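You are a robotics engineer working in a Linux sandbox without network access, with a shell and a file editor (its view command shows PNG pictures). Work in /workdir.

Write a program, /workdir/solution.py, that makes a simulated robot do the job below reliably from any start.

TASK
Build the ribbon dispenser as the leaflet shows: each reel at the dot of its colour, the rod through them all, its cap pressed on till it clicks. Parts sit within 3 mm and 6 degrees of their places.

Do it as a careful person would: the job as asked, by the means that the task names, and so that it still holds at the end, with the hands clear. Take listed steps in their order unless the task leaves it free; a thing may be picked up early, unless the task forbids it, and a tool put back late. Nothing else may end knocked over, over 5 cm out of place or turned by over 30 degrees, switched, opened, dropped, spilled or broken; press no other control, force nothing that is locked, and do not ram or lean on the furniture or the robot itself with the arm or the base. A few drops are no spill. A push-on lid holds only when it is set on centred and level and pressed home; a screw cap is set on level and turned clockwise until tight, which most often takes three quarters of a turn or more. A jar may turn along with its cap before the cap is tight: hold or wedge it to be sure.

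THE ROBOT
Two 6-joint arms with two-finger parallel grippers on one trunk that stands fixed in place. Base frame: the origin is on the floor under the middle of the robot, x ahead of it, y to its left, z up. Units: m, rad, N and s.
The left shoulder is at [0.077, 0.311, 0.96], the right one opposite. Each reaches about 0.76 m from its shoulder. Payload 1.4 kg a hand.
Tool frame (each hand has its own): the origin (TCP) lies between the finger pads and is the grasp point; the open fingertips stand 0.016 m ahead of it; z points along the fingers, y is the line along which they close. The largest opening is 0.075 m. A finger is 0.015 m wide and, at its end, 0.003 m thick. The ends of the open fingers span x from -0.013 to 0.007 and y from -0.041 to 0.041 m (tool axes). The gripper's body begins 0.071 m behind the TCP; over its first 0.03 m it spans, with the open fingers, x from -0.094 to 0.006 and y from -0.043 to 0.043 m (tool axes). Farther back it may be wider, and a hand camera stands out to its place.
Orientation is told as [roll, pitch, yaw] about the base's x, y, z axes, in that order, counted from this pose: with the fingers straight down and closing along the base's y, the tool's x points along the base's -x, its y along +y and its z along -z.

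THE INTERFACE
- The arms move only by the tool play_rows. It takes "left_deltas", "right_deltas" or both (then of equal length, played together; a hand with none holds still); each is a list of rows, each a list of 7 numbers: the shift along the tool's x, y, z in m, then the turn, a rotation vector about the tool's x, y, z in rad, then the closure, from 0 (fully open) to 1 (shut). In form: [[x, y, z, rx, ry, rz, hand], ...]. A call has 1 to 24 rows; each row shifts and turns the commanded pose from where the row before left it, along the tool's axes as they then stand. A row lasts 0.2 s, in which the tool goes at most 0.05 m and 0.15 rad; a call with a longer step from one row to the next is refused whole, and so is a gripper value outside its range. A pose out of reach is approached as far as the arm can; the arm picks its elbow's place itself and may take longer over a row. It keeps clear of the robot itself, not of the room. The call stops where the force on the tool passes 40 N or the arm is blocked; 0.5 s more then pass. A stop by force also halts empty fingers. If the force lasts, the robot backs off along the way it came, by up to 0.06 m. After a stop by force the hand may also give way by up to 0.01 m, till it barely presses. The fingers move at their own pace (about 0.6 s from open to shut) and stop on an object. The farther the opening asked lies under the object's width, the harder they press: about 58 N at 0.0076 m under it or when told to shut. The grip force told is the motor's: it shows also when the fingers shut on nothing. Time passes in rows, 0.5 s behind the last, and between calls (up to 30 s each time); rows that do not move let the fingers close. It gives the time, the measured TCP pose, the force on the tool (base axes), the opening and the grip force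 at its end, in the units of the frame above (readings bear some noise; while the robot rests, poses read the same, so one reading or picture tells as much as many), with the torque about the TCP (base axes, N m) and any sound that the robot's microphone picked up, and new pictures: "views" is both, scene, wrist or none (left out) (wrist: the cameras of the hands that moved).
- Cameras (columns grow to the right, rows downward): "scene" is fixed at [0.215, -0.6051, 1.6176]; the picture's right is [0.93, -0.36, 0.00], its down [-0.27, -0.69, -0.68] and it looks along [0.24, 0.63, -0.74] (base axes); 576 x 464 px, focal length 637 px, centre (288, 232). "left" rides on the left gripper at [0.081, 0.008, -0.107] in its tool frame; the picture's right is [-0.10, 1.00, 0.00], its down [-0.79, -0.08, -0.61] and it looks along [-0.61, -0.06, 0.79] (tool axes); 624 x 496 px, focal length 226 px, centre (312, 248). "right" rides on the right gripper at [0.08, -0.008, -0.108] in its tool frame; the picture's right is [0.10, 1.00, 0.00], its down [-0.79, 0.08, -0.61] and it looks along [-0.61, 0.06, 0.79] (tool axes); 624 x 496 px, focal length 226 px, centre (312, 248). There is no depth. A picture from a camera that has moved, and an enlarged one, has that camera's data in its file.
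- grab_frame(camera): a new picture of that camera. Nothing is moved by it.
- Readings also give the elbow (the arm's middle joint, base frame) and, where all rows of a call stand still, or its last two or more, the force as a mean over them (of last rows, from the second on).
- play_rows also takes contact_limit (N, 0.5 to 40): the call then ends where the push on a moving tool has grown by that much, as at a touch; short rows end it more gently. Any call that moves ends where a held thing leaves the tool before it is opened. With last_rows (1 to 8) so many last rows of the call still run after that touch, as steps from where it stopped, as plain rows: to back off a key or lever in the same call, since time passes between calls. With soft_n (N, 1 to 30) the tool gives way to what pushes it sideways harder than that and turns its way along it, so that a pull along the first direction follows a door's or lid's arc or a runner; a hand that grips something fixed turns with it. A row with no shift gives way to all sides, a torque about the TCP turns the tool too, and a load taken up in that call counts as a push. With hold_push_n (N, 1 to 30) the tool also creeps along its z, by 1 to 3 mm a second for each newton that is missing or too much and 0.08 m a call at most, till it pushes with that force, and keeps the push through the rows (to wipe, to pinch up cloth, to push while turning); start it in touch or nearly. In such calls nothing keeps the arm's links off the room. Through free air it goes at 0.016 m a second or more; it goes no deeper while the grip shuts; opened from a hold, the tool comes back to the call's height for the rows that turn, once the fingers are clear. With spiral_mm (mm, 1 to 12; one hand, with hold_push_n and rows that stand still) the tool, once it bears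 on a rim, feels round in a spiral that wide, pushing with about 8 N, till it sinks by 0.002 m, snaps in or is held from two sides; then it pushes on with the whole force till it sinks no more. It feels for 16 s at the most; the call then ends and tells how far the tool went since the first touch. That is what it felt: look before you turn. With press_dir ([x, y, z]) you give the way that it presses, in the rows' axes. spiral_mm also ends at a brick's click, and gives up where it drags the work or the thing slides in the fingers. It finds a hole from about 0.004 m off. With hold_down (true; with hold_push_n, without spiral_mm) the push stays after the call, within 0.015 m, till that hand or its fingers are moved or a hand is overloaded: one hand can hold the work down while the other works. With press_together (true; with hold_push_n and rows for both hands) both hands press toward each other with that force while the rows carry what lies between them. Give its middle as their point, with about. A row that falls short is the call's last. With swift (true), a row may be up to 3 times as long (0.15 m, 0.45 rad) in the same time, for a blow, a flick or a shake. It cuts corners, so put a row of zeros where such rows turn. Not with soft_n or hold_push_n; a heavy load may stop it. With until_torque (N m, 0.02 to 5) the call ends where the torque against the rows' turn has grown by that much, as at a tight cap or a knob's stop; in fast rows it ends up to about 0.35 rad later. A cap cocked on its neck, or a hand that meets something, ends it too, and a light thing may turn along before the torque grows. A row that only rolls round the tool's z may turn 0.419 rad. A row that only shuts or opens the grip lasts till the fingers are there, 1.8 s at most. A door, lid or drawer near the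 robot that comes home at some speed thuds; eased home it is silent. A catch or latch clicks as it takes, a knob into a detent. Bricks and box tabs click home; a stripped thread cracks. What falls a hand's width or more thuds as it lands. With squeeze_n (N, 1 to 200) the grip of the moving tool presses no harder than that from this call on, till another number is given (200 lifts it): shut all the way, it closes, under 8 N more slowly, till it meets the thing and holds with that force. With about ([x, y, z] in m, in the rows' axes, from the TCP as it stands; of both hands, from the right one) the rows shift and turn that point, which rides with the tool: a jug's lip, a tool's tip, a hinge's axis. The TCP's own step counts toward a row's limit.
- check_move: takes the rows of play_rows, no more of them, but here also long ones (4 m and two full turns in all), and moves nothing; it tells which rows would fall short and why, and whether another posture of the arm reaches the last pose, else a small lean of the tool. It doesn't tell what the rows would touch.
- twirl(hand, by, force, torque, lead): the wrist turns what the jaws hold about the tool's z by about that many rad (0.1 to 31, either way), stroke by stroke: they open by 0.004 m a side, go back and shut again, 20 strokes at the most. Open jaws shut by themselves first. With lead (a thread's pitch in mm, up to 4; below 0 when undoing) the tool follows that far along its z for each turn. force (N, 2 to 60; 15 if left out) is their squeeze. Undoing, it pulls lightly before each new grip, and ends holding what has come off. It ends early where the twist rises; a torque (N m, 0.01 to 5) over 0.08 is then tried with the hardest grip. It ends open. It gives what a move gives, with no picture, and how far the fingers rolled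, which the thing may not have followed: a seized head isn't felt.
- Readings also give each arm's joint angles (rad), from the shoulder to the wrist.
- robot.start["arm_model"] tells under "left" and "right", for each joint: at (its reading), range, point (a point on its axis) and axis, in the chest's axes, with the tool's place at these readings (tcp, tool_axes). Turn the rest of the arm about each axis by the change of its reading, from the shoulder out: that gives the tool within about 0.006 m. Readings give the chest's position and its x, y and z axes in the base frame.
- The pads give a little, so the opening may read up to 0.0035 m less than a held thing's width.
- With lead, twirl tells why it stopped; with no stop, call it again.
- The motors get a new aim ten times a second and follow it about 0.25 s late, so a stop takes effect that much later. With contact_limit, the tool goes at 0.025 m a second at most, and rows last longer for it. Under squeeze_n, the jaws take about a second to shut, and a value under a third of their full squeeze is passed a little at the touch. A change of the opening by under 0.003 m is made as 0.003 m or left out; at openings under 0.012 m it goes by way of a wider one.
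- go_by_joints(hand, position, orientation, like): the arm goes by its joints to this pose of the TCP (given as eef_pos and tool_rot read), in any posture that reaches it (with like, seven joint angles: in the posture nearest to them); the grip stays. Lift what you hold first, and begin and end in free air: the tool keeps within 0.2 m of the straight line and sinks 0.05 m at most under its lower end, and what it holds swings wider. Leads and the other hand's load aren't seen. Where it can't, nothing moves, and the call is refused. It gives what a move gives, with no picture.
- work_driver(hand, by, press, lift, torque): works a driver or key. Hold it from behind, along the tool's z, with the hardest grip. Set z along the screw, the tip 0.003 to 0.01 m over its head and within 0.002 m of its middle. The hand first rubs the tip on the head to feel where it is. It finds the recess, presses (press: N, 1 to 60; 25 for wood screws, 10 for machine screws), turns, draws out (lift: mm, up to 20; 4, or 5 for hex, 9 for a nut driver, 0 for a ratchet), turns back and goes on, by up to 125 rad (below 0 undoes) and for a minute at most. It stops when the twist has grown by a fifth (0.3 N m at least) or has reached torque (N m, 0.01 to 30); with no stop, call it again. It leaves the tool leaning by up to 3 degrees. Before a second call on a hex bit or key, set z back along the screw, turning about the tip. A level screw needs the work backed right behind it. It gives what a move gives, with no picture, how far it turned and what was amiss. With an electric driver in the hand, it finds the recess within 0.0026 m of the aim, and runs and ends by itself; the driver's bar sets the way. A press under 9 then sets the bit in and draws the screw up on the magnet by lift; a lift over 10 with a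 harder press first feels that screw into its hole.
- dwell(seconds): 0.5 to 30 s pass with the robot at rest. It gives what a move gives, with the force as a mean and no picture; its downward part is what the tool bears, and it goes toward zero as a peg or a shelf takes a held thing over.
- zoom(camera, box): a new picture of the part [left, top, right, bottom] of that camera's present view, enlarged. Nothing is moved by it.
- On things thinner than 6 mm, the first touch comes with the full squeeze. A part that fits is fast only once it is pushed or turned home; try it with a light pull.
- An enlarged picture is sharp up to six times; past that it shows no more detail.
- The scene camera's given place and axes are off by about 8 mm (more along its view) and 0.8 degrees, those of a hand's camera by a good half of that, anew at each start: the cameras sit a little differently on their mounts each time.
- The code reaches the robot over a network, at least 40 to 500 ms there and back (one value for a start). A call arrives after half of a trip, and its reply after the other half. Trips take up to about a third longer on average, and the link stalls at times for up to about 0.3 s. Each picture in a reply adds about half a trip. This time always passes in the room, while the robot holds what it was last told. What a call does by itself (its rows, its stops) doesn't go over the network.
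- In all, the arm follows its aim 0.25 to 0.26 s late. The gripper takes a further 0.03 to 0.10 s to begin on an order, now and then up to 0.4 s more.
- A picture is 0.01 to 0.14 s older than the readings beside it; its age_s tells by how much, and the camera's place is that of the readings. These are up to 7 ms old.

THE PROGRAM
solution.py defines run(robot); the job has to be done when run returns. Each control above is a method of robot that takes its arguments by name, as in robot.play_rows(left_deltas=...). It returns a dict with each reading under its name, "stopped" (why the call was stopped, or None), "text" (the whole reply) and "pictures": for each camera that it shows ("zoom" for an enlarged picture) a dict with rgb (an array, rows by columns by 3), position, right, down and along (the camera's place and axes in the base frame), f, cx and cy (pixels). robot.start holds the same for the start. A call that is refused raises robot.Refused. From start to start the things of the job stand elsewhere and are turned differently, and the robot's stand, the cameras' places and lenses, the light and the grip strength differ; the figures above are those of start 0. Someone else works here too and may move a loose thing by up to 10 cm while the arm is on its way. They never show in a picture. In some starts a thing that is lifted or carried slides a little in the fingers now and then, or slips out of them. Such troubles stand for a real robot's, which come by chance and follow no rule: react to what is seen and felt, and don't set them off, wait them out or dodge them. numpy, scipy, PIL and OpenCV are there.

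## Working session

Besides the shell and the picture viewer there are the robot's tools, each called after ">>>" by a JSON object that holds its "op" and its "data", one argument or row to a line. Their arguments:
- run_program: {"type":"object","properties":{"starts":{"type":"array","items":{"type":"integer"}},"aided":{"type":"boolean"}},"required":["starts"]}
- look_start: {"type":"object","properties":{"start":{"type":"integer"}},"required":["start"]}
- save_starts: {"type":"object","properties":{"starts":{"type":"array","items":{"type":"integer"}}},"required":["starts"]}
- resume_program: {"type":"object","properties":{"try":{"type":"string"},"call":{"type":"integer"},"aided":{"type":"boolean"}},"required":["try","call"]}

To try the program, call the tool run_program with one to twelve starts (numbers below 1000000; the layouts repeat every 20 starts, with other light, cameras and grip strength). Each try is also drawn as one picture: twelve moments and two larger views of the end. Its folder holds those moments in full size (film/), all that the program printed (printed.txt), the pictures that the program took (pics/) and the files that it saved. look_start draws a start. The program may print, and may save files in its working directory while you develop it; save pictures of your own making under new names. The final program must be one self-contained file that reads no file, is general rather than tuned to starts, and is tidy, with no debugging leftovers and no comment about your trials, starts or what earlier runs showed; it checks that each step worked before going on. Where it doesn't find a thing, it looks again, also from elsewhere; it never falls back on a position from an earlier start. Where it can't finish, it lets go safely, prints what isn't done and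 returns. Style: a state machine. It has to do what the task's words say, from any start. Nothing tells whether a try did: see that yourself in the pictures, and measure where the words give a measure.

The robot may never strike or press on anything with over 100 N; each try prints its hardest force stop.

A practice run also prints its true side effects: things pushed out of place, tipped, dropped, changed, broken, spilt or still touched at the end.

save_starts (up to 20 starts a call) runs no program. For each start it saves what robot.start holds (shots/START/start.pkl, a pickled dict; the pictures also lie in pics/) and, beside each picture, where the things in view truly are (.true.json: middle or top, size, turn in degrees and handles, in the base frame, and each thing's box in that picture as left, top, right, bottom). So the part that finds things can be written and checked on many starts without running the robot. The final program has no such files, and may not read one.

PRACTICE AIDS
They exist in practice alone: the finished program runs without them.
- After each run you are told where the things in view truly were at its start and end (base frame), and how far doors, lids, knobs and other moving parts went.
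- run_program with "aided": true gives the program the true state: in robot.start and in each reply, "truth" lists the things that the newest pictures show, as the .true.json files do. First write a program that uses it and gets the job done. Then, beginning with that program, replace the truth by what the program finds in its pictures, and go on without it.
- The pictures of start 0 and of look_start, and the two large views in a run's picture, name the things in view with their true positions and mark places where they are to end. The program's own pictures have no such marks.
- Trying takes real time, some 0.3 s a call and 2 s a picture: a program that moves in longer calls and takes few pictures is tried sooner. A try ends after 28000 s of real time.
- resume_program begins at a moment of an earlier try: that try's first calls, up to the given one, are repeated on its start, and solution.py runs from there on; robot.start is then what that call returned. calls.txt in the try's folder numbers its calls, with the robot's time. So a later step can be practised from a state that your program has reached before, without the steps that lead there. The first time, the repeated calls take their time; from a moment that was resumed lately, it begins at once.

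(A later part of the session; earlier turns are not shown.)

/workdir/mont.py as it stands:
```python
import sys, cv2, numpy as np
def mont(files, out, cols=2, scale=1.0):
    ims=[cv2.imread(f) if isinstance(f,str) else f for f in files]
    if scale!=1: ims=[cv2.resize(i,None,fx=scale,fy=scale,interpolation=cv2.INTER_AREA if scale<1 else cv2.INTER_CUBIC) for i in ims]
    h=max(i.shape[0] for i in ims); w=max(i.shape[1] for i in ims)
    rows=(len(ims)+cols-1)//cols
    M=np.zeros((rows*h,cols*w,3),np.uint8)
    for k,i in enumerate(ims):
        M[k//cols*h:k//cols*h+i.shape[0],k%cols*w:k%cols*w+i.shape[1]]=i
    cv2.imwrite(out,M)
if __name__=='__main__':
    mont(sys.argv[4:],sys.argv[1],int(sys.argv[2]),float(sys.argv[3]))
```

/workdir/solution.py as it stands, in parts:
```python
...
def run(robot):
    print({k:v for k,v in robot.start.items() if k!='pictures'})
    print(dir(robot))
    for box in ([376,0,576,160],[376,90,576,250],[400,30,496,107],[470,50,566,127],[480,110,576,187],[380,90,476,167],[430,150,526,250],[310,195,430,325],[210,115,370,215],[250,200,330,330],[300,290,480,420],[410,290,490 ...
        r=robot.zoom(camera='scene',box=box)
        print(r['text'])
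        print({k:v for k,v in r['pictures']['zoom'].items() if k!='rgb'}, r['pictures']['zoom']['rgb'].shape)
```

View /workdir/v/a.png

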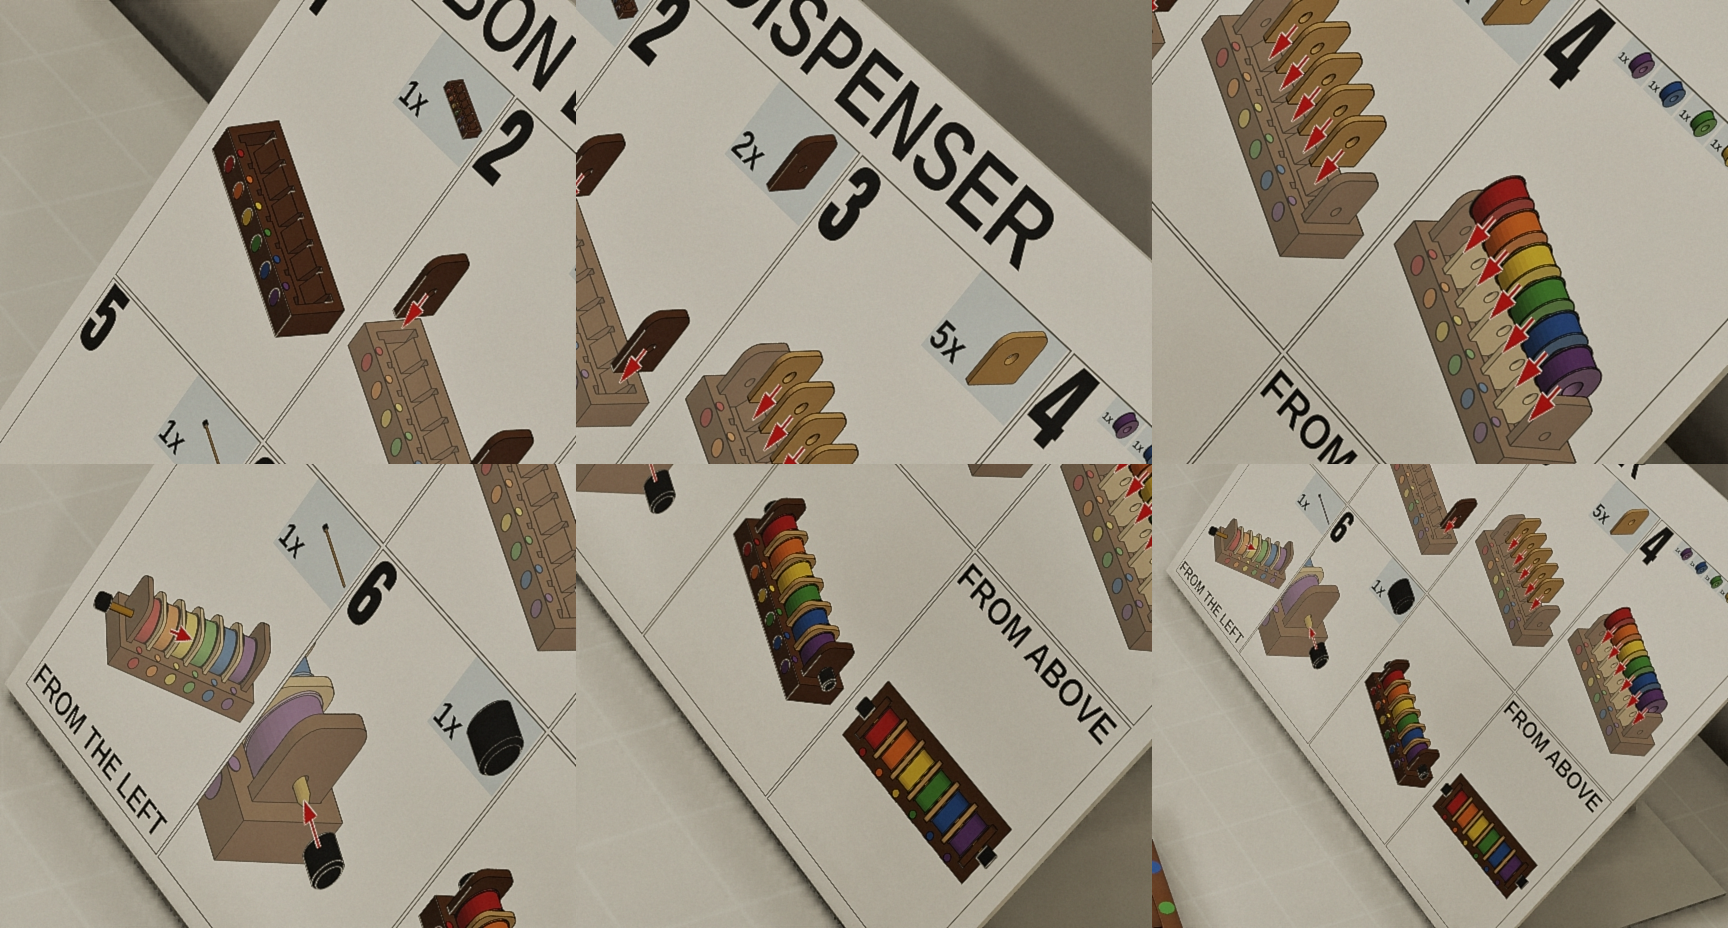

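View /workdir/v/b.png

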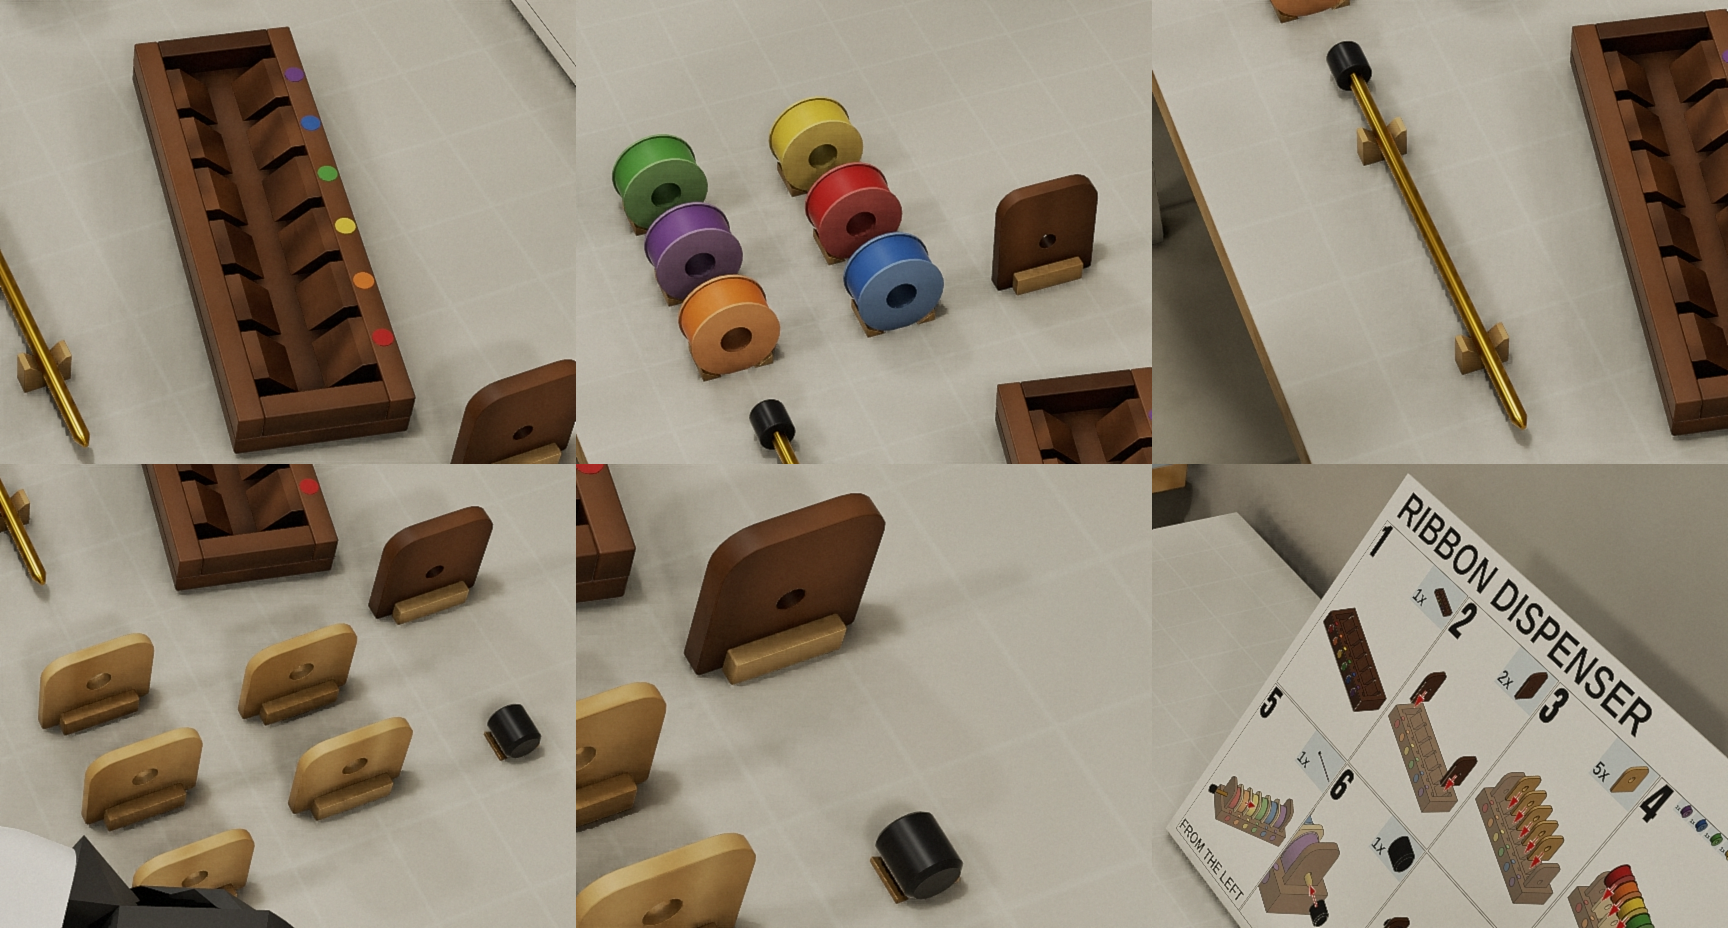

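```bash
cd /workdir; cat > t0.py <<'E'
import json,pickle,numpy as np
for s in range(20):
    T=json.load(open(f'shots/{s}/pics/000_scene.true.json'))['things']
    st=pickle.load(open(f'shots/{s}/start.pkl','rb'))
    p=st['pictures']['scene']
    print('START',s,st['left_eef_pos'],st['right_eef_pos'],st['chest position'],p['position'],p['along'],p['f'],p['rgb'].shape)
    print('   '+'; '.join(f"{t['name'].replace(' satin reel','')} {t['centre']} {t['yaw']}"+(f" {t['size']}" if t['name'] in('dispenser cradle','reel rod','rod cap','red satin reel') else '') for t in T))
E
python3 t0.py; python3 mont.py v/a.png 4 0.85 shots/{0,1,2,3,4,5,6,7,8,9,10,11}/pics/000_scene.png
```

```text
START 0 [0.2663, 0.4636, 1.0103] [0.2617, -0.4652, 0.9642] [-0.0001, -0.0001, 0.9601] [ 0.215  -0.6051  1.6176] [ 0.243   0.6301 -0.7375] 637.4 (464, 576, 3)
   dispenser cradle [0.587, 0.017, 0.755] 78.0 [0.243, 0.084, 0.03]; end board [0.64, 0.24, 0.773] -90.0; end board [0.64, -0.14, 0.773] -90.0; divider [0.455, -0.14, 0.767] -90.0; divider [0.455, -0.195, 0.767] -90.0; divider [0.455, -0.25, 0.767] -90.0; divider [0.55, -0.17, 0.767] -90.0; divider [0.55, -0.225, 0.767] -90.0; red [0.55, 0.302, 0.765] -180.0 [0.049, 0.049, 0.024]; orange [0.455, 0.24, 0.765] -180.0; yellow [0.55, 0.364, 0.765] -180.0; green [0.455, 0.364, 0.765] -180.0; blue [0.55, 0.24, 0.765] -180.0; purple [0.455, 0.302, 0.765] -180.0; reel rod [0.455, 0.055, 0.756] -90.0 [0.02, 0.02, 0.254]; rod cap [0.64, -0.23, 0.749] 90.0 [0.018, 0.018, 0.02]
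START 1 [0.3476, 0.1839, 0.9648] [0.3079, -0.125, 0.9651] [-0.0001, 0.0001, 0.9599] [-0.1906 -0.7933  2.0892] [ 0.3532  0.531  -0.7702] 637.4 (464, 576, 3)
   dispenser cradle [0.526, 0.102, 0.755] 14.0 [0.243, 0.084, 0.03]; end board [0.54, 0.24, 0.773] -90.0; end board [0.54, -0.14, 0.773] -90.0; divider [0.355, -0.14, 0.767] -90.0; divider [0.355, -0.195, 0.767] -90.0; divider [0.355, -0.25, 0.767] -90.0; divider [0.45, -0.17, 0.767] -90.0; divider [0.45, -0.225, 0.767] -90.0; red [0.45, 0.302, 0.765] 180.0 [0.049, 0.049, 0.024]; orange [0.355, 0.24, 0.765] 180.0; yellow [0.45, 0.364, 0.765] 180.0; green [0.355, 0.364, 0.765] 180.0; blue [0.45, 0.24, 0.765] 180.0; purple [0.355, 0.302, 0.765] 180.0; reel rod [0.355, 0.055, 0.756] -90.0 [0.02, 0.02, 0.254]; rod cap [0.54, -0.23, 0.749] 90.0 [0.018, 0.018, 0.02]
START 2 [0.2501, 0.106, 1.0163] [0.3517, -0.1812, 0.965] [-0.0001, -0.0001, 0.9598] [0.2148 0.7749 1.3269] [ 0.1037 -0.8121 -0.5743] 500.4 (464, 576, 3)
   dispenser cradle [0.431, 0.014, 0.755] -42.0 [0.243, 0.084, 0.03]; end board [0.44, 0.24, 0.773] -90.0; end board [0.44, -0.14, 0.773] -90.0; divider [0.255, -0.14, 0.767] -90.0; divider [0.255, -0.195, 0.767] -90.0; divider [0.255, -0.25, 0.767] -90.0; divider [0.35, -0.17, 0.767] -90.0; divider [0.35, -0.225, 0.767] -90.0; red [0.35, 0.302, 0.765] -180.0 [0.049, 0.049, 0.024]; orange [0.255, 0.24, 0.765] -180.0; yellow [0.35, 0.364, 0.765] -180.0; green [0.255, 0.364, 0.765] -180.0; blue [0.35, 0.24, 0.765] -180.0; purple [0.255, 0.302, 0.765] -180.0; reel rod [0.255, 0.055, 0.756] -90.0 [0.02, 0.02, 0.254]; rod cap [0.44, -0.23, 0.749] 90.0 [0.018, 0.018, 0.02]
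START 3 [0.3103, 0.1241, 0.9654] [0.2633, -0.4611, 0.9628] [-0.0002, -0.0001, 0.9602] [-0.3878  0.7233  2.1298] [ 0.4655 -0.437  -0.7697] 637.4 (464, 576, 3)
   dispenser cradle [0.531, 0.042, 0.755] 55.0 [0.243, 0.084, 0.03]; end board [0.54, 0.24, 0.773] -90.0; end board [0.54, -0.14, 0.773] -90.0; divider [0.355, -0.14, 0.767] -90.0; divider [0.355, -0.195, 0.767] -90.0; divider [0.355, -0.25, 0.767] -90.0; divider [0.45, -0.17, 0.767] -90.0; divider [0.45, -0.225, 0.767] -90.0; red [0.45, 0.302, 0.765] 180.0 [0.049, 0.049, 0.024]; orange [0.355, 0.24, 0.765] 180.0; yellow [0.45, 0.364, 0.765] 180.0; green [0.355, 0.364, 0.765] 180.0; blue [0.45, 0.24, 0.765] 180.0; purple [0.355, 0.302, 0.765] 180.0; reel rod [0.355, 0.055, 0.756] -90.0 [0.02, 0.02, 0.254]; rod cap [0.54, -0.23, 0.749] 90.0 [0.018, 0.018, 0.02]
START 4 [0.3131, 0.114, 0.9658] [0.2972, -0.1467, 0.9652] [0.0001, -0.0, 0.96] [ 0.278  -1.0591  1.339 ] [ 0.0243  0.9122 -0.4091] 637.4 (464, 576, 3)
   dispenser cradle [0.391, 0.021, 0.755] 77.0 [0.243, 0.084, 0.03]; end board [0.44, 0.24, 0.773] -90.0; end board [0.44, -0.14, 0.773] -90.0; divider [0.255, -0.14, 0.767] -90.0; divider [0.255, -0.195, 0.767] -90.0; divider [0.255, -0.25, 0.767] -90.0; divider [0.35, -0.17, 0.767] -90.0; divider [0.35, -0.225, 0.767] -90.0; red [0.35, 0.302, 0.765] 180.0 [0.049, 0.049, 0.024]; orange [0.255, 0.24, 0.765] 180.0; yellow [0.35, 0.364, 0.765] 180.0; green [0.255, 0.364, 0.765] 180.0; blue [0.35, 0.24, 0.765] 180.0; purple [0.255, 0.302, 0.765] 180.0; reel rod [0.255, 0.055, 0.756] -90.0 [0.02, 0.02, 0.254]; rod cap [0.44, -0.23, 0.749] 90.0 [0.018, 0.018, 0.02]
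START 5 [0.3092, 0.1306, 0.9651] [0.264, -0.4609, 0.9628] [0.0001, -0.0002, 0.96] [-0.0863  0.5988  1.8794] [ 0.3528 -0.4563 -0.8169] 637.4 (464, 576, 3)
   dispenser cradle [0.515, 0.045, 0.755] -145.0 [0.243, 0.084, 0.03]; end board [0.54, 0.24, 0.773] -90.0; end board [0.54, -0.14, 0.773] -90.0; divider [0.355, -0.14, 0.767] -90.0; divider [0.355, -0.195, 0.767] -90.0; divider [0.355, -0.25, 0.767] -90.0; divider [0.45, -0.17, 0.767] -90.0; divider [0.45, -0.225, 0.767] -90.0; red [0.45, 0.302, 0.765] 180.0 [0.049, 0.049, 0.024]; orange [0.355, 0.24, 0.765] 180.0; yellow [0.45, 0.364, 0.765] 180.0; green [0.355, 0.364, 0.765] 180.0; blue [0.45, 0.24, 0.765] 180.0; purple [0.355, 0.302, 0.765] 180.0; reel rod [0.355, 0.055, 0.756] -90.0 [0.02, 0.02, 0.254]; rod cap [0.54, -0.23, 0.749] 90.0 [0.018, 0.018, 0.02]
START 6 [0.3094, 0.1238, 0.9645] [0.2569, -0.4672, 1.0164] [0.0, -0.0001, 0.9601] [-0.5602  0.624   2.0994] [ 0.5558 -0.3783 -0.7403] 637.4 (464, 576, 3)
   dispenser cradle [0.473, -0.021, 0.755] 14.0 [0.243, 0.084, 0.03]; end board [0.49, 0.24, 0.773] -90.0; end board [0.49, -0.14, 0.773] -90.0; divider [0.305, -0.14, 0.767] -90.0; divider [0.305, -0.195, 0.767] -90.0; divider [0.305, -0.25, 0.767] -90.0; divider [0.4, -0.17, 0.767] -90.0; divider [0.4, -0.225, 0.767] -90.0; red [0.4, 0.302, 0.765] 180.0 [0.049, 0.049, 0.024]; orange [0.305, 0.24, 0.765] 180.0; yellow [0.4, 0.364, 0.765] 180.0; green [0.305, 0.364, 0.765] 180.0; blue [0.4, 0.24, 0.765] 180.0; purple [0.305, 0.302, 0.765] 180.0; reel rod [0.305, 0.055, 0.756] -90.0 [0.02, 0.02, 0.254]; rod cap [0.49, -0.23, 0.749] 90.0 [0.018, 0.018, 0.02]
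START 7 [0.3182, 0.097, 0.9659] [0.3412, -0.1975, 0.9648] [0.0, 0.0, 0.96] [ 0.1812 -0.6612  1.3243] [ 0.2961  0.722  -0.6253] 629.9 (464, 576, 3)
   dispenser cradle [0.513, -0.006, 0.755] -21.0 [0.243, 0.084, 0.03]; end board [0.54, 0.19, 0.773] -90.0; end board [0.54, -0.19, 0.773] -90.0; divider [0.355, -0.19, 0.767] -90.0; divider [0.355, -0.245, 0.767] -90.0; divider [0.355, -0.3, 0.767] -90.0; divider [0.45, -0.22, 0.767] -90.0; divider [0.45, -0.275, 0.767] -90.0; red [0.45, 0.252, 0.765] 180.0 [0.049, 0.049, 0.024]; orange [0.355, 0.19, 0.765] 180.0; yellow [0.45, 0.314, 0.765] 180.0; green [0.355, 0.314, 0.765] 180.0; blue [0.45, 0.19, 0.765] 180.0; purple [0.355, 0.252, 0.765] 180.0; reel rod [0.355, 0.005, 0.756] -90.0 [0.02, 0.02, 0.254]; rod cap [0.54, -0.28, 0.749] 90.0 [0.018, 0.018, 0.02]
START 8 [0.2676, 0.0601, 0.966] [0.301, -0.1439, 1.0105] [-0.0001, -0.0002, 0.9601] [0.0301 0.9201 1.6236] [ 0.2351 -0.721  -0.6518] 637.4 (464, 576, 3)
   dispenser cradle [0.416, 0.002, 0.755] 87.0 [0.243, 0.084, 0.03]; end board [0.44, 0.19, 0.773] -90.0; end board [0.44, -0.19, 0.773] -90.0; divider [0.255, -0.19, 0.767] -90.0; divider [0.255, -0.245, 0.767] -90.0; divider [0.255, -0.3, 0.767] -90.0; divider [0.35, -0.22, 0.767] -90.0; divider [0.35, -0.275, 0.767] -90.0; red [0.35, 0.252, 0.765] 180.0 [0.049, 0.049, 0.024]; orange [0.255, 0.19, 0.765] 180.0; yellow [0.35, 0.314, 0.765] 180.0; green [0.255, 0.314, 0.765] 180.0; blue [0.35, 0.19, 0.765] 180.0; purple [0.255, 0.252, 0.765] 180.0; reel rod [0.255, 0.005, 0.756] -90.0 [0.02, 0.02, 0.254]; rod cap [0.44, -0.28, 0.749] 90.0 [0.018, 0.018, 0.02]
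START 9 [0.3705, 0.2026, 0.9648] [0.3099, -0.1364, 0.99] [0.0002, -0.0001, 0.9601] [ 0.3353 -0.6707  1.3619] [ 0.0296  0.7956 -0.6051] 575.5 (464, 576, 3)
   dispenser cradle [0.463, 0.055, 0.755] 106.0 [0.243, 0.084, 0.03]; end board [0.44, 0.24, 0.773] -90.0; end board [0.44, -0.14, 0.773] -90.0; divider [0.255, -0.14, 0.767] -90.0; divider [0.255, -0.195, 0.767] -90.0; divider [0.255, -0.25, 0.767] -90.0; divider [0.35, -0.17, 0.767] -90.0; divider [0.35, -0.225, 0.767] -90.0; red [0.35, 0.302, 0.765] 180.0 [0.049, 0.049, 0.024]; orange [0.255, 0.24, 0.765] 180.0; yellow [0.35, 0.364, 0.765] 180.0; green [0.255, 0.364, 0.765] 180.0; blue [0.35, 0.24, 0.765] 180.0; purple [0.255, 0.302, 0.765] 180.0; reel rod [0.255, 0.055, 0.756] -90.0 [0.02, 0.02, 0.254]; rod cap [0.44, -0.23, 0.749] 90.0 [0.018, 0.018, 0.02]
START 10 [0.2594, 0.0919, 1.0019] [0.3002, -0.1466, 0.9651] [0.0001, 0.0, 0.9602] [0.0308 0.764  1.1424] [ 0.3326 -0.8787 -0.3425] 565.5 (464, 576, 3)
   dispenser cradle [0.406, 0.005, 0.755] -82.0 [0.243, 0.084, 0.03]; end board [0.44, 0.19, 0.773] -90.0; end board [0.44, -0.19, 0.773] -90.0; divider [0.255, -0.19, 0.767] -90.0; divider [0.255, -0.245, 0.767] -90.0; divider [0.255, -0.3, 0.767] -90.0; divider [0.35, -0.22, 0.767] -90.0; divider [0.35, -0.275, 0.767] -90.0; red [0.35, 0.252, 0.765] 180.0 [0.049, 0.049, 0.024]; orange [0.255, 0.19, 0.765] 180.0; yellow [0.35, 0.314, 0.765] 180.0; green [0.255, 0.314, 0.765] 180.0; blue [0.35, 0.19, 0.765] 180.0; purple [0.255, 0.252, 0.765] 180.0; reel rod [0.255, 0.005, 0.756] -90.0 [0.02, 0.02, 0.254]; rod cap [0.44, -0.28, 0.749] 90.0 [0.018, 0.018, 0.02]
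START 11 [0.3019, 0.1388, 0.9855] [0.3045, -0.1316, 0.9647] [0.0001, 0.0002, 0.9599] [-0.0211  0.9067  1.6246] [ 0.2993 -0.6841 -0.6651] 637.4 (464, 576, 3)
   dispenser cradle [0.49, 0.012, 0.755] 92.0 [0.243, 0.084, 0.03]; end board [0.49, 0.24, 0.773] -90.0; end board [0.49, -0.14, 0.773] -90.0; divider [0.305, -0.14, 0.767] -90.0; divider [0.305, -0.195, 0.767] -90.0; divider [0.305, -0.25, 0.767] -90.0; divider [0.4, -0.17, 0.767] -90.0; divider [0.4, -0.225, 0.767] -90.0; red [0.4, 0.302, 0.765] 180.0 [0.049, 0.049, 0.024]; orange [0.305, 0.24, 0.765] 180.0; yellow [0.4, 0.364, 0.765] 180.0; green [0.305, 0.364, 0.765] 180.0; blue [0.4, 0.24, 0.765] 180.0; purple [0.305, 0.302, 0.765] 180.0; reel rod [0.305, 0.055, 0.756] -90.0 [0.02, 0.02, 0.254]; rod cap [0.49, -0.23, 0.749] 90.0 [0.018, 0.018, 0.02]
START 12 [0.2978, 0.1437, 0.9891] [0.3061, -0.1318, 0.9648] [-0.0, 0.0001, 0.9601] [0.2384 0.725  1.3785] [ 0.202  -0.737  -0.6449] 524.5 (464, 576, 3)
   dispenser cradle [0.476, 0.028, 0.755] 132.0 [0.243, 0.084, 0.03]; end board [0.49, 0.24, 0.773] -90.0; end board [0.49, -0.14, 0.773] -90.0; divider [0.305, -0.14, 0.767] -90.0; divider [0.305, -0.195, 0.767] -90.0; divider [0.305, -0.25, 0.767] -90.0; divider [0.4, -0.17, 0.767] -90.0; divider [0.4, -0.225, 0.767] -90.0; red [0.4, 0.302, 0.765] 180.0 [0.049, 0.049, 0.024]; orange [0.305, 0.24, 0.765] 180.0; yellow [0.4, 0.364, 0.765] 180.0; green [0.305, 0.364, 0.765] 180.0; blue [0.4, 0.24, 0.765] 180.0; purple [0.305, 0.302, 0.765] 180.0; reel rod [0.305, 0.055, 0.756] -90.0 [0.02, 0.02, 0.254]; rod cap [0.49, -0.23, 0.749] 90.0 [0.018, 0.018, 0.02]
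START 13 [0.3088, 0.1246, 0.9653] [0.371, -0.2349, 0.9647] [-0.0002, -0.0002, 0.9601] [-0.1145  0.5753  1.8388] [ 0.3526 -0.461  -0.8143] 637.4 (464, 576, 3)
   dispenser cradle [0.476, 0.019, 0.755] -125.0 [0.243, 0.084, 0.03]; end board [0.49, 0.19, 0.773] -90.0; end board [0.49, -0.19, 0.773] -90.0; divider [0.305, -0.19, 0.767] -90.0; divider [0.305, -0.245, 0.767] -90.0; divider [0.305, -0.3, 0.767] -90.0; divider [0.4, -0.22, 0.767] -90.0; divider [0.4, -0.275, 0.767] -90.0; red [0.4, 0.252, 0.765] 180.0 [0.049, 0.049, 0.024]; orange [0.305, 0.19, 0.765] 180.0; yellow [0.4, 0.314, 0.765] 180.0; green [0.305, 0.314, 0.765] 180.0; blue [0.4, 0.19, 0.765] 180.0; purple [0.305, 0.252, 0.765] 180.0; reel rod [0.305, 0.005, 0.756] -90.0 [0.02, 0.02, 0.254]; rod cap [0.49, -0.28, 0.749] 90.0 [0.018, 0.018, 0.02]
START 14 [0.2669, 0.066, 0.9934] [0.3224, -0.2276, 0.9651] [-0.0, 0.0001, 0.9601] [0.2044 0.6841 1.3596] [ 0.2236 -0.7479 -0.625 ] 530.9 (464, 576, 3)
   dispenser cradle [0.444, -0.009, 0.755] 63.0 [0.243, 0.084, 0.03]; end board [0.49, 0.19, 0.773] -90.0; end board [0.49, -0.19, 0.773] -90.0; divider [0.305, -0.19, 0.767] -90.0; divider [0.305, -0.245, 0.767] -90.0; divider [0.305, -0.3, 0.767] -90.0; divider [0.4, -0.22, 0.767] -90.0; divider [0.4, -0.275, 0.767] -90.0; red [0.4, 0.252, 0.765] 180.0 [0.049, 0.049, 0.024]; orange [0.305, 0.19, 0.765] 180.0; yellow [0.4, 0.314, 0.765] 180.0; green [0.305, 0.314, 0.765] 180.0; blue [0.4, 0.19, 0.765] 180.0; purple [0.305, 0.252, 0.765] 180.0; reel rod [0.305, 0.005, 0.756] -90.0 [0.02, 0.02, 0.254]; rod cap [0.49, -0.28, 0.749] 90.0 [0.018, 0.018, 0.02]
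START 15 [0.3448, 0.1898, 0.9655] [0.2654, -0.4568, 0.9995] [-0.0001, -0.0001, 0.96] [0.1457 0.6742 1.9081] [ 0.1881 -0.4889 -0.8518] 637.4 (464, 576, 3)
   dispenser cradle [0.5, 0.059, 0.755] -44.0 [0.243, 0.084, 0.03]; end board [0.54, 0.24, 0.773] -90.0; end board [0.54, -0.14, 0.773] -90.0; divider [0.355, -0.14, 0.767] -90.0; divider [0.355, -0.195, 0.767] -90.0; divider [0.355, -0.25, 0.767] -90.0; divider [0.45, -0.17, 0.767] -90.0; divider [0.45, -0.225, 0.767] -90.0; red [0.45, 0.302, 0.765] 180.0 [0.049, 0.049, 0.024]; orange [0.355, 0.24, 0.765] 180.0; yellow [0.45, 0.364, 0.765] 180.0; green [0.355, 0.364, 0.765] 180.0; blue [0.45, 0.24, 0.765] 180.0; purple [0.355, 0.302, 0.765] 180.0; reel rod [0.355, 0.055, 0.756] -90.0 [0.02, 0.02, 0.254]; rod cap [0.54, -0.23, 0.749] 90.0 [0.018, 0.018, 0.02]
START 16 [0.2983, 0.1495, 1.011] [0.2615, -0.4639, 0.963] [0.0001, -0.0002, 0.96] [-0.6621 -0.8234  1.92  ] [ 0.6423  0.4779 -0.5993] 637.4 (464, 576, 3)
   dispenser cradle [0.484, 0.017, 0.755] -102.0 [0.243, 0.084, 0.03]; end board [0.54, 0.24, 0.773] -90.0; end board [0.54, -0.14, 0.773] -90.0; divider [0.355, -0.14, 0.767] -90.0; divider [0.355, -0.195, 0.767] -90.0; divider [0.355, -0.25, 0.767] -90.0; divider [0.45, -0.17, 0.767] -90.0; divider [0.45, -0.225, 0.767] -90.0; red [0.45, 0.302, 0.765] 180.0 [0.049, 0.049, 0.024]; orange [0.355, 0.24, 0.765] 180.0; yellow [0.45, 0.364, 0.765] 180.0; green [0.355, 0.364, 0.765] 180.0; blue [0.45, 0.24, 0.765] 180.0; purple [0.355, 0.302, 0.765] 180.0; reel rod [0.355, 0.055, 0.756] -90.0 [0.02, 0.02, 0.254]; rod cap [0.54, -0.23, 0.749] 90.0 [0.018, 0.018, 0.02]
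START 17 [0.3123, 0.115, 0.9656] [0.3309, -0.214, 0.9956] [-0.0003, 0.0001, 0.9598] [-0.0572  0.5776  1.8551] [ 0.3138 -0.4588 -0.8313] 637.4 (464, 576, 3)
   dispenser cradle [0.467, 0.018, 0.755] 62.0 [0.243, 0.084, 0.03]; end board [0.49, 0.19, 0.773] -90.0; end board [0.49, -0.19, 0.773] -90.0; divider [0.305, -0.19, 0.767] -90.0; divider [0.305, -0.245, 0.767] -90.0; divider [0.305, -0.3, 0.767] -90.0; divider [0.4, -0.22, 0.767] -90.0; divider [0.4, -0.275, 0.767] -90.0; red [0.4, 0.252, 0.765] -180.0 [0.049, 0.049, 0.024]; orange [0.305, 0.19, 0.765] -180.0; yellow [0.4, 0.314, 0.765] -180.0; green [0.305, 0.314, 0.765] -180.0; blue [0.4, 0.19, 0.765] -180.0; purple [0.305, 0.252, 0.765] -180.0; reel rod [0.305, 0.005, 0.756] -90.0 [0.02, 0.02, 0.254]; rod cap [0.49, -0.28, 0.749] 90.0 [0.018, 0.018, 0.02]
START 18 [0.3238, 0.0905, 0.9651] [0.2477, -0.1151, 1.0234] [0.0, -0.0001, 0.9598] [0.0893 0.6325 1.4137] [ 0.2239 -0.6792 -0.699 ] 575.1 (464, 576, 3)
   dispenser cradle [0.41, 0.098, 0.755] 171.0 [0.243, 0.084, 0.03]; end board [0.44, 0.19, 0.773] -90.0; end board [0.44, -0.19, 0.773] -90.0; divider [0.255, -0.19, 0.767] -90.0; divider [0.255, -0.245, 0.767] -90.0; divider [0.255, -0.3, 0.767] -90.0; divider [0.35, -0.22, 0.767] -90.0; divider [0.35, -0.275, 0.767] -90.0; red [0.35, 0.252, 0.765] -180.0 [0.049, 0.049, 0.024]; orange [0.255, 0.19, 0.765] -180.0; yellow [0.35, 0.314, 0.765] -180.0; green [0.255, 0.314, 0.765] -180.0; blue [0.35, 0.19, 0.765] -180.0; purple [0.255, 0.252, 0.765] -180.0; reel rod [0.255, 0.005, 0.756] -90.0 [0.02, 0.02, 0.254]; rod cap [0.44, -0.28, 0.749] 90.0 [0.018, 0.018, 0.02]
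START 19 [0.3124, 0.1163, 0.9657] [0.3416, -0.1968, 0.9646] [0.0001, -0.0, 0.96] [ 0.0233 -0.854   1.6112] [ 0.2946  0.7041 -0.6461] 637.4 (464, 576, 3)
   dispenser cradle [0.577, -0.008, 0.755] -80.0 [0.243, 0.084, 0.03]; end board [0.54, 0.19, 0.773] -90.0; end board [0.54, -0.19, 0.773] -90.0; divider [0.355, -0.19, 0.767] -90.0; divider [0.355, -0.245, 0.767] -90.0; divider [0.355, -0.3, 0.767] -90.0; divider [0.45, -0.22, 0.767] -90.0; divider [0.45, -0.275, 0.767] -90.0; red [0.45, 0.252, 0.765] 180.0 [0.049, 0.049, 0.024]; orange [0.355, 0.19, 0.765] 180.0; yellow [0.45, 0.314, 0.765] 180.0; green [0.355, 0.314, 0.765] 180.0; blue [0.45, 0.19, 0.765] 180.0; purple [0.355, 0.252, 0.765] 180.0; reel rod [0.355, 0.005, 0.756] -90.0 [0.02, 0.02, 0.254]; rod cap [0.54, -0.28, 0.749] 90.0 [0.018, 0.018, 0.02]
```

View /workdir/v/a.png

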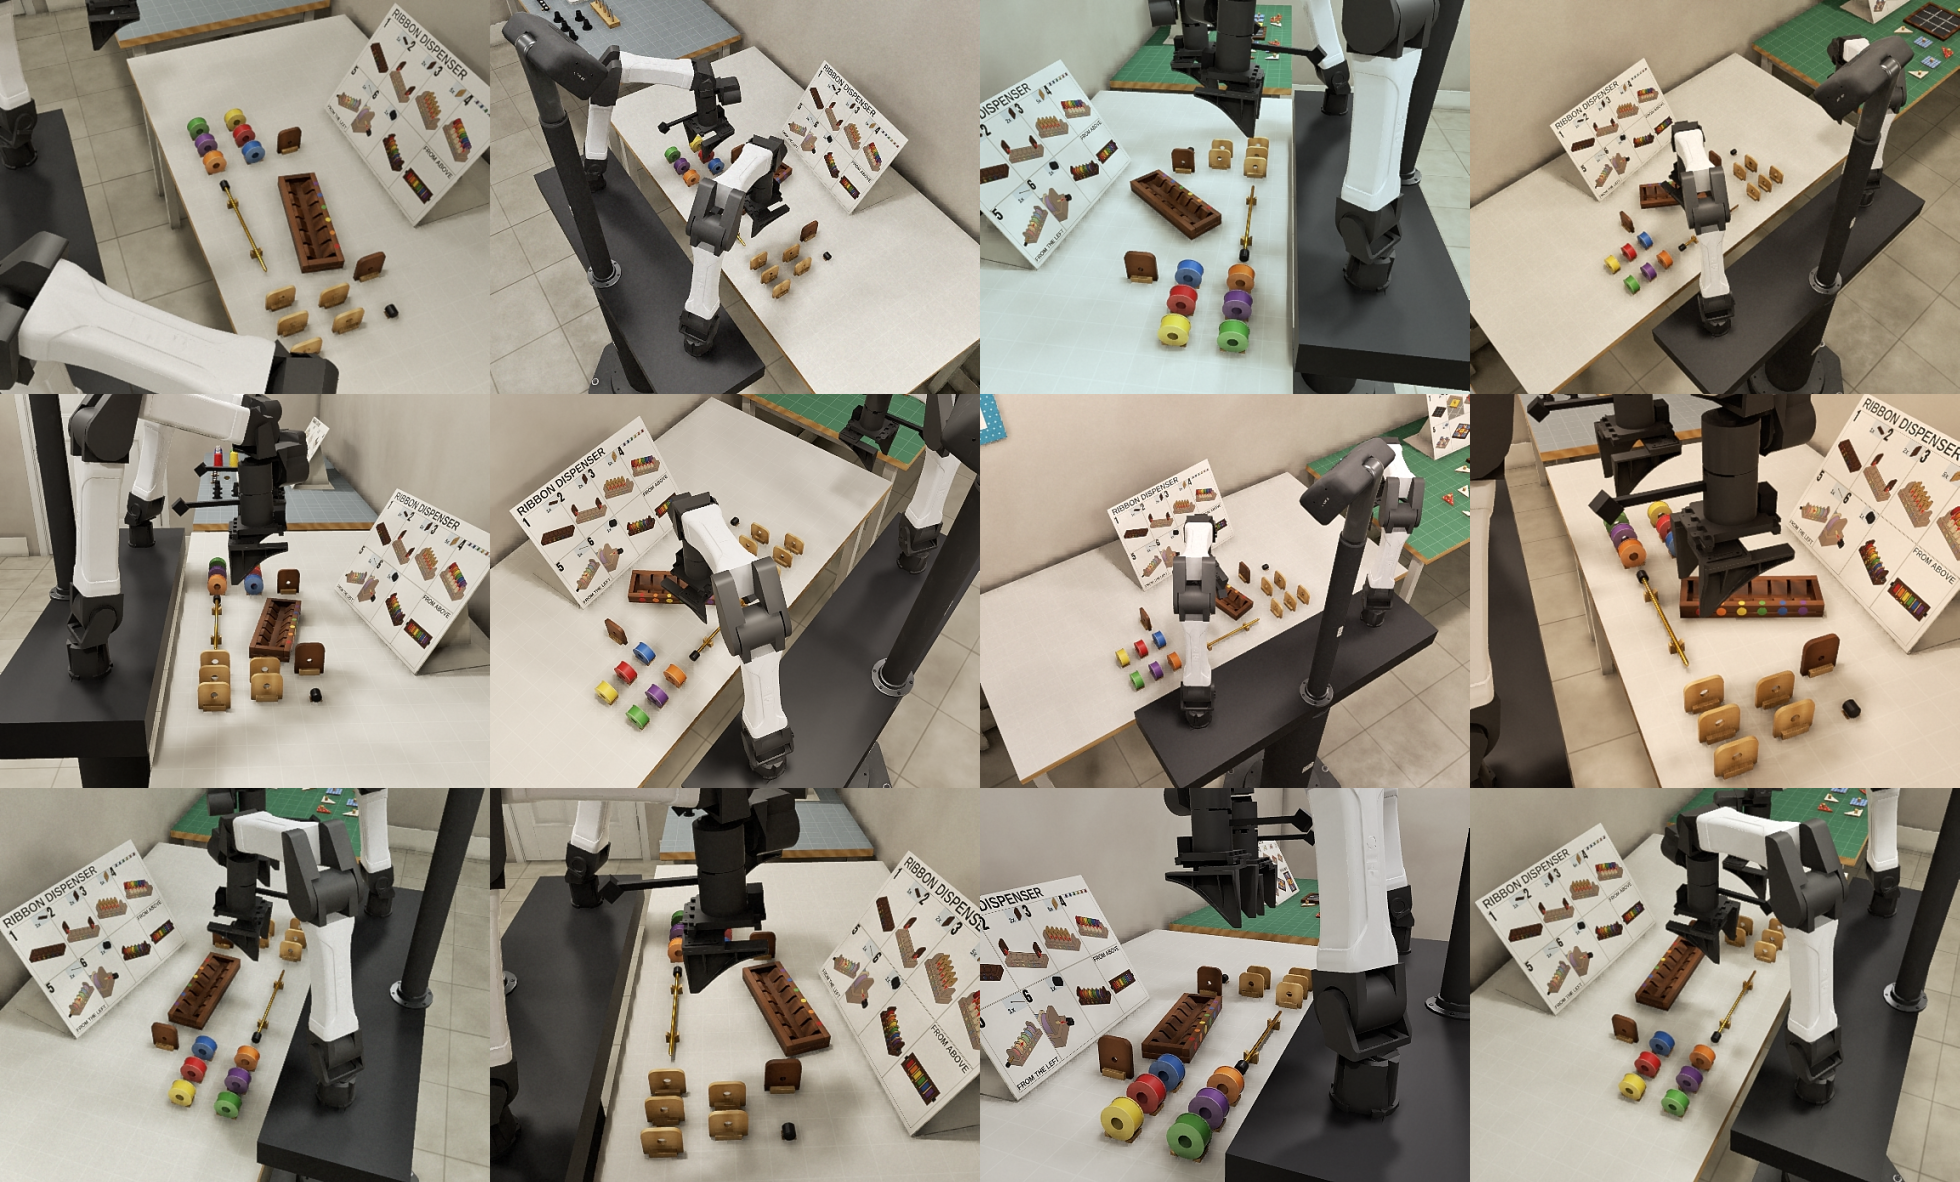

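>>> {"op": "look_start", "data": {
  "start": 10
}}

```text
t: 0.0
left_eef_pos: [0.2594, 0.0919, 1.0019]
left_tool_rot: [-0.004, -0.014, -0.002]
left_wrist_force: [-0.3, 0.9, -0.2]
left_wrist_torque: [-0.01, -0.03, -0.02]
left_grip_width: 0.075
left_finger_force: 0.0
left_joint angles: [0.71, 0.176, 0.0, 1.545, 1.408, 1.576, 0.709]
left_elbow: [0.11, 0.2571, 1.22]
right_eef_pos: [0.3002, -0.1466, 0.9651]
right_tool_rot: [0.01, -0.002, -0.002]
right_wrist_force: [0.2, -0.7, 0.0]
right_wrist_torque: [0.01, -0.03, 0.0]
right_grip_width: 0.075
right_finger_force: 0.0
right_joint angles: [0.49, 0.188, 0.0, 1.677, 1.269, 1.562, 0.49]
right_elbow: [0.121, -0.267, 1.2189]
chest position: [0.0001, 0.0, 0.9602]
chest axes: [[1.0, 0.0, 0.0], [0.0, 1.0, 0.0], [0.0, 0.0, 1.0]]
pictures: runs/003_start10/pics/000_scene.png, runs/003_start10/pics/000_right.png, runs/003_start10/pics/000_left.png
```

```bash
cd /workdir; python3 mont.py v/a.png 4 0.85 shots/{12,13,14,15,16,17,18,19}/pics/000_scene.png
```

```text
(no output)
```

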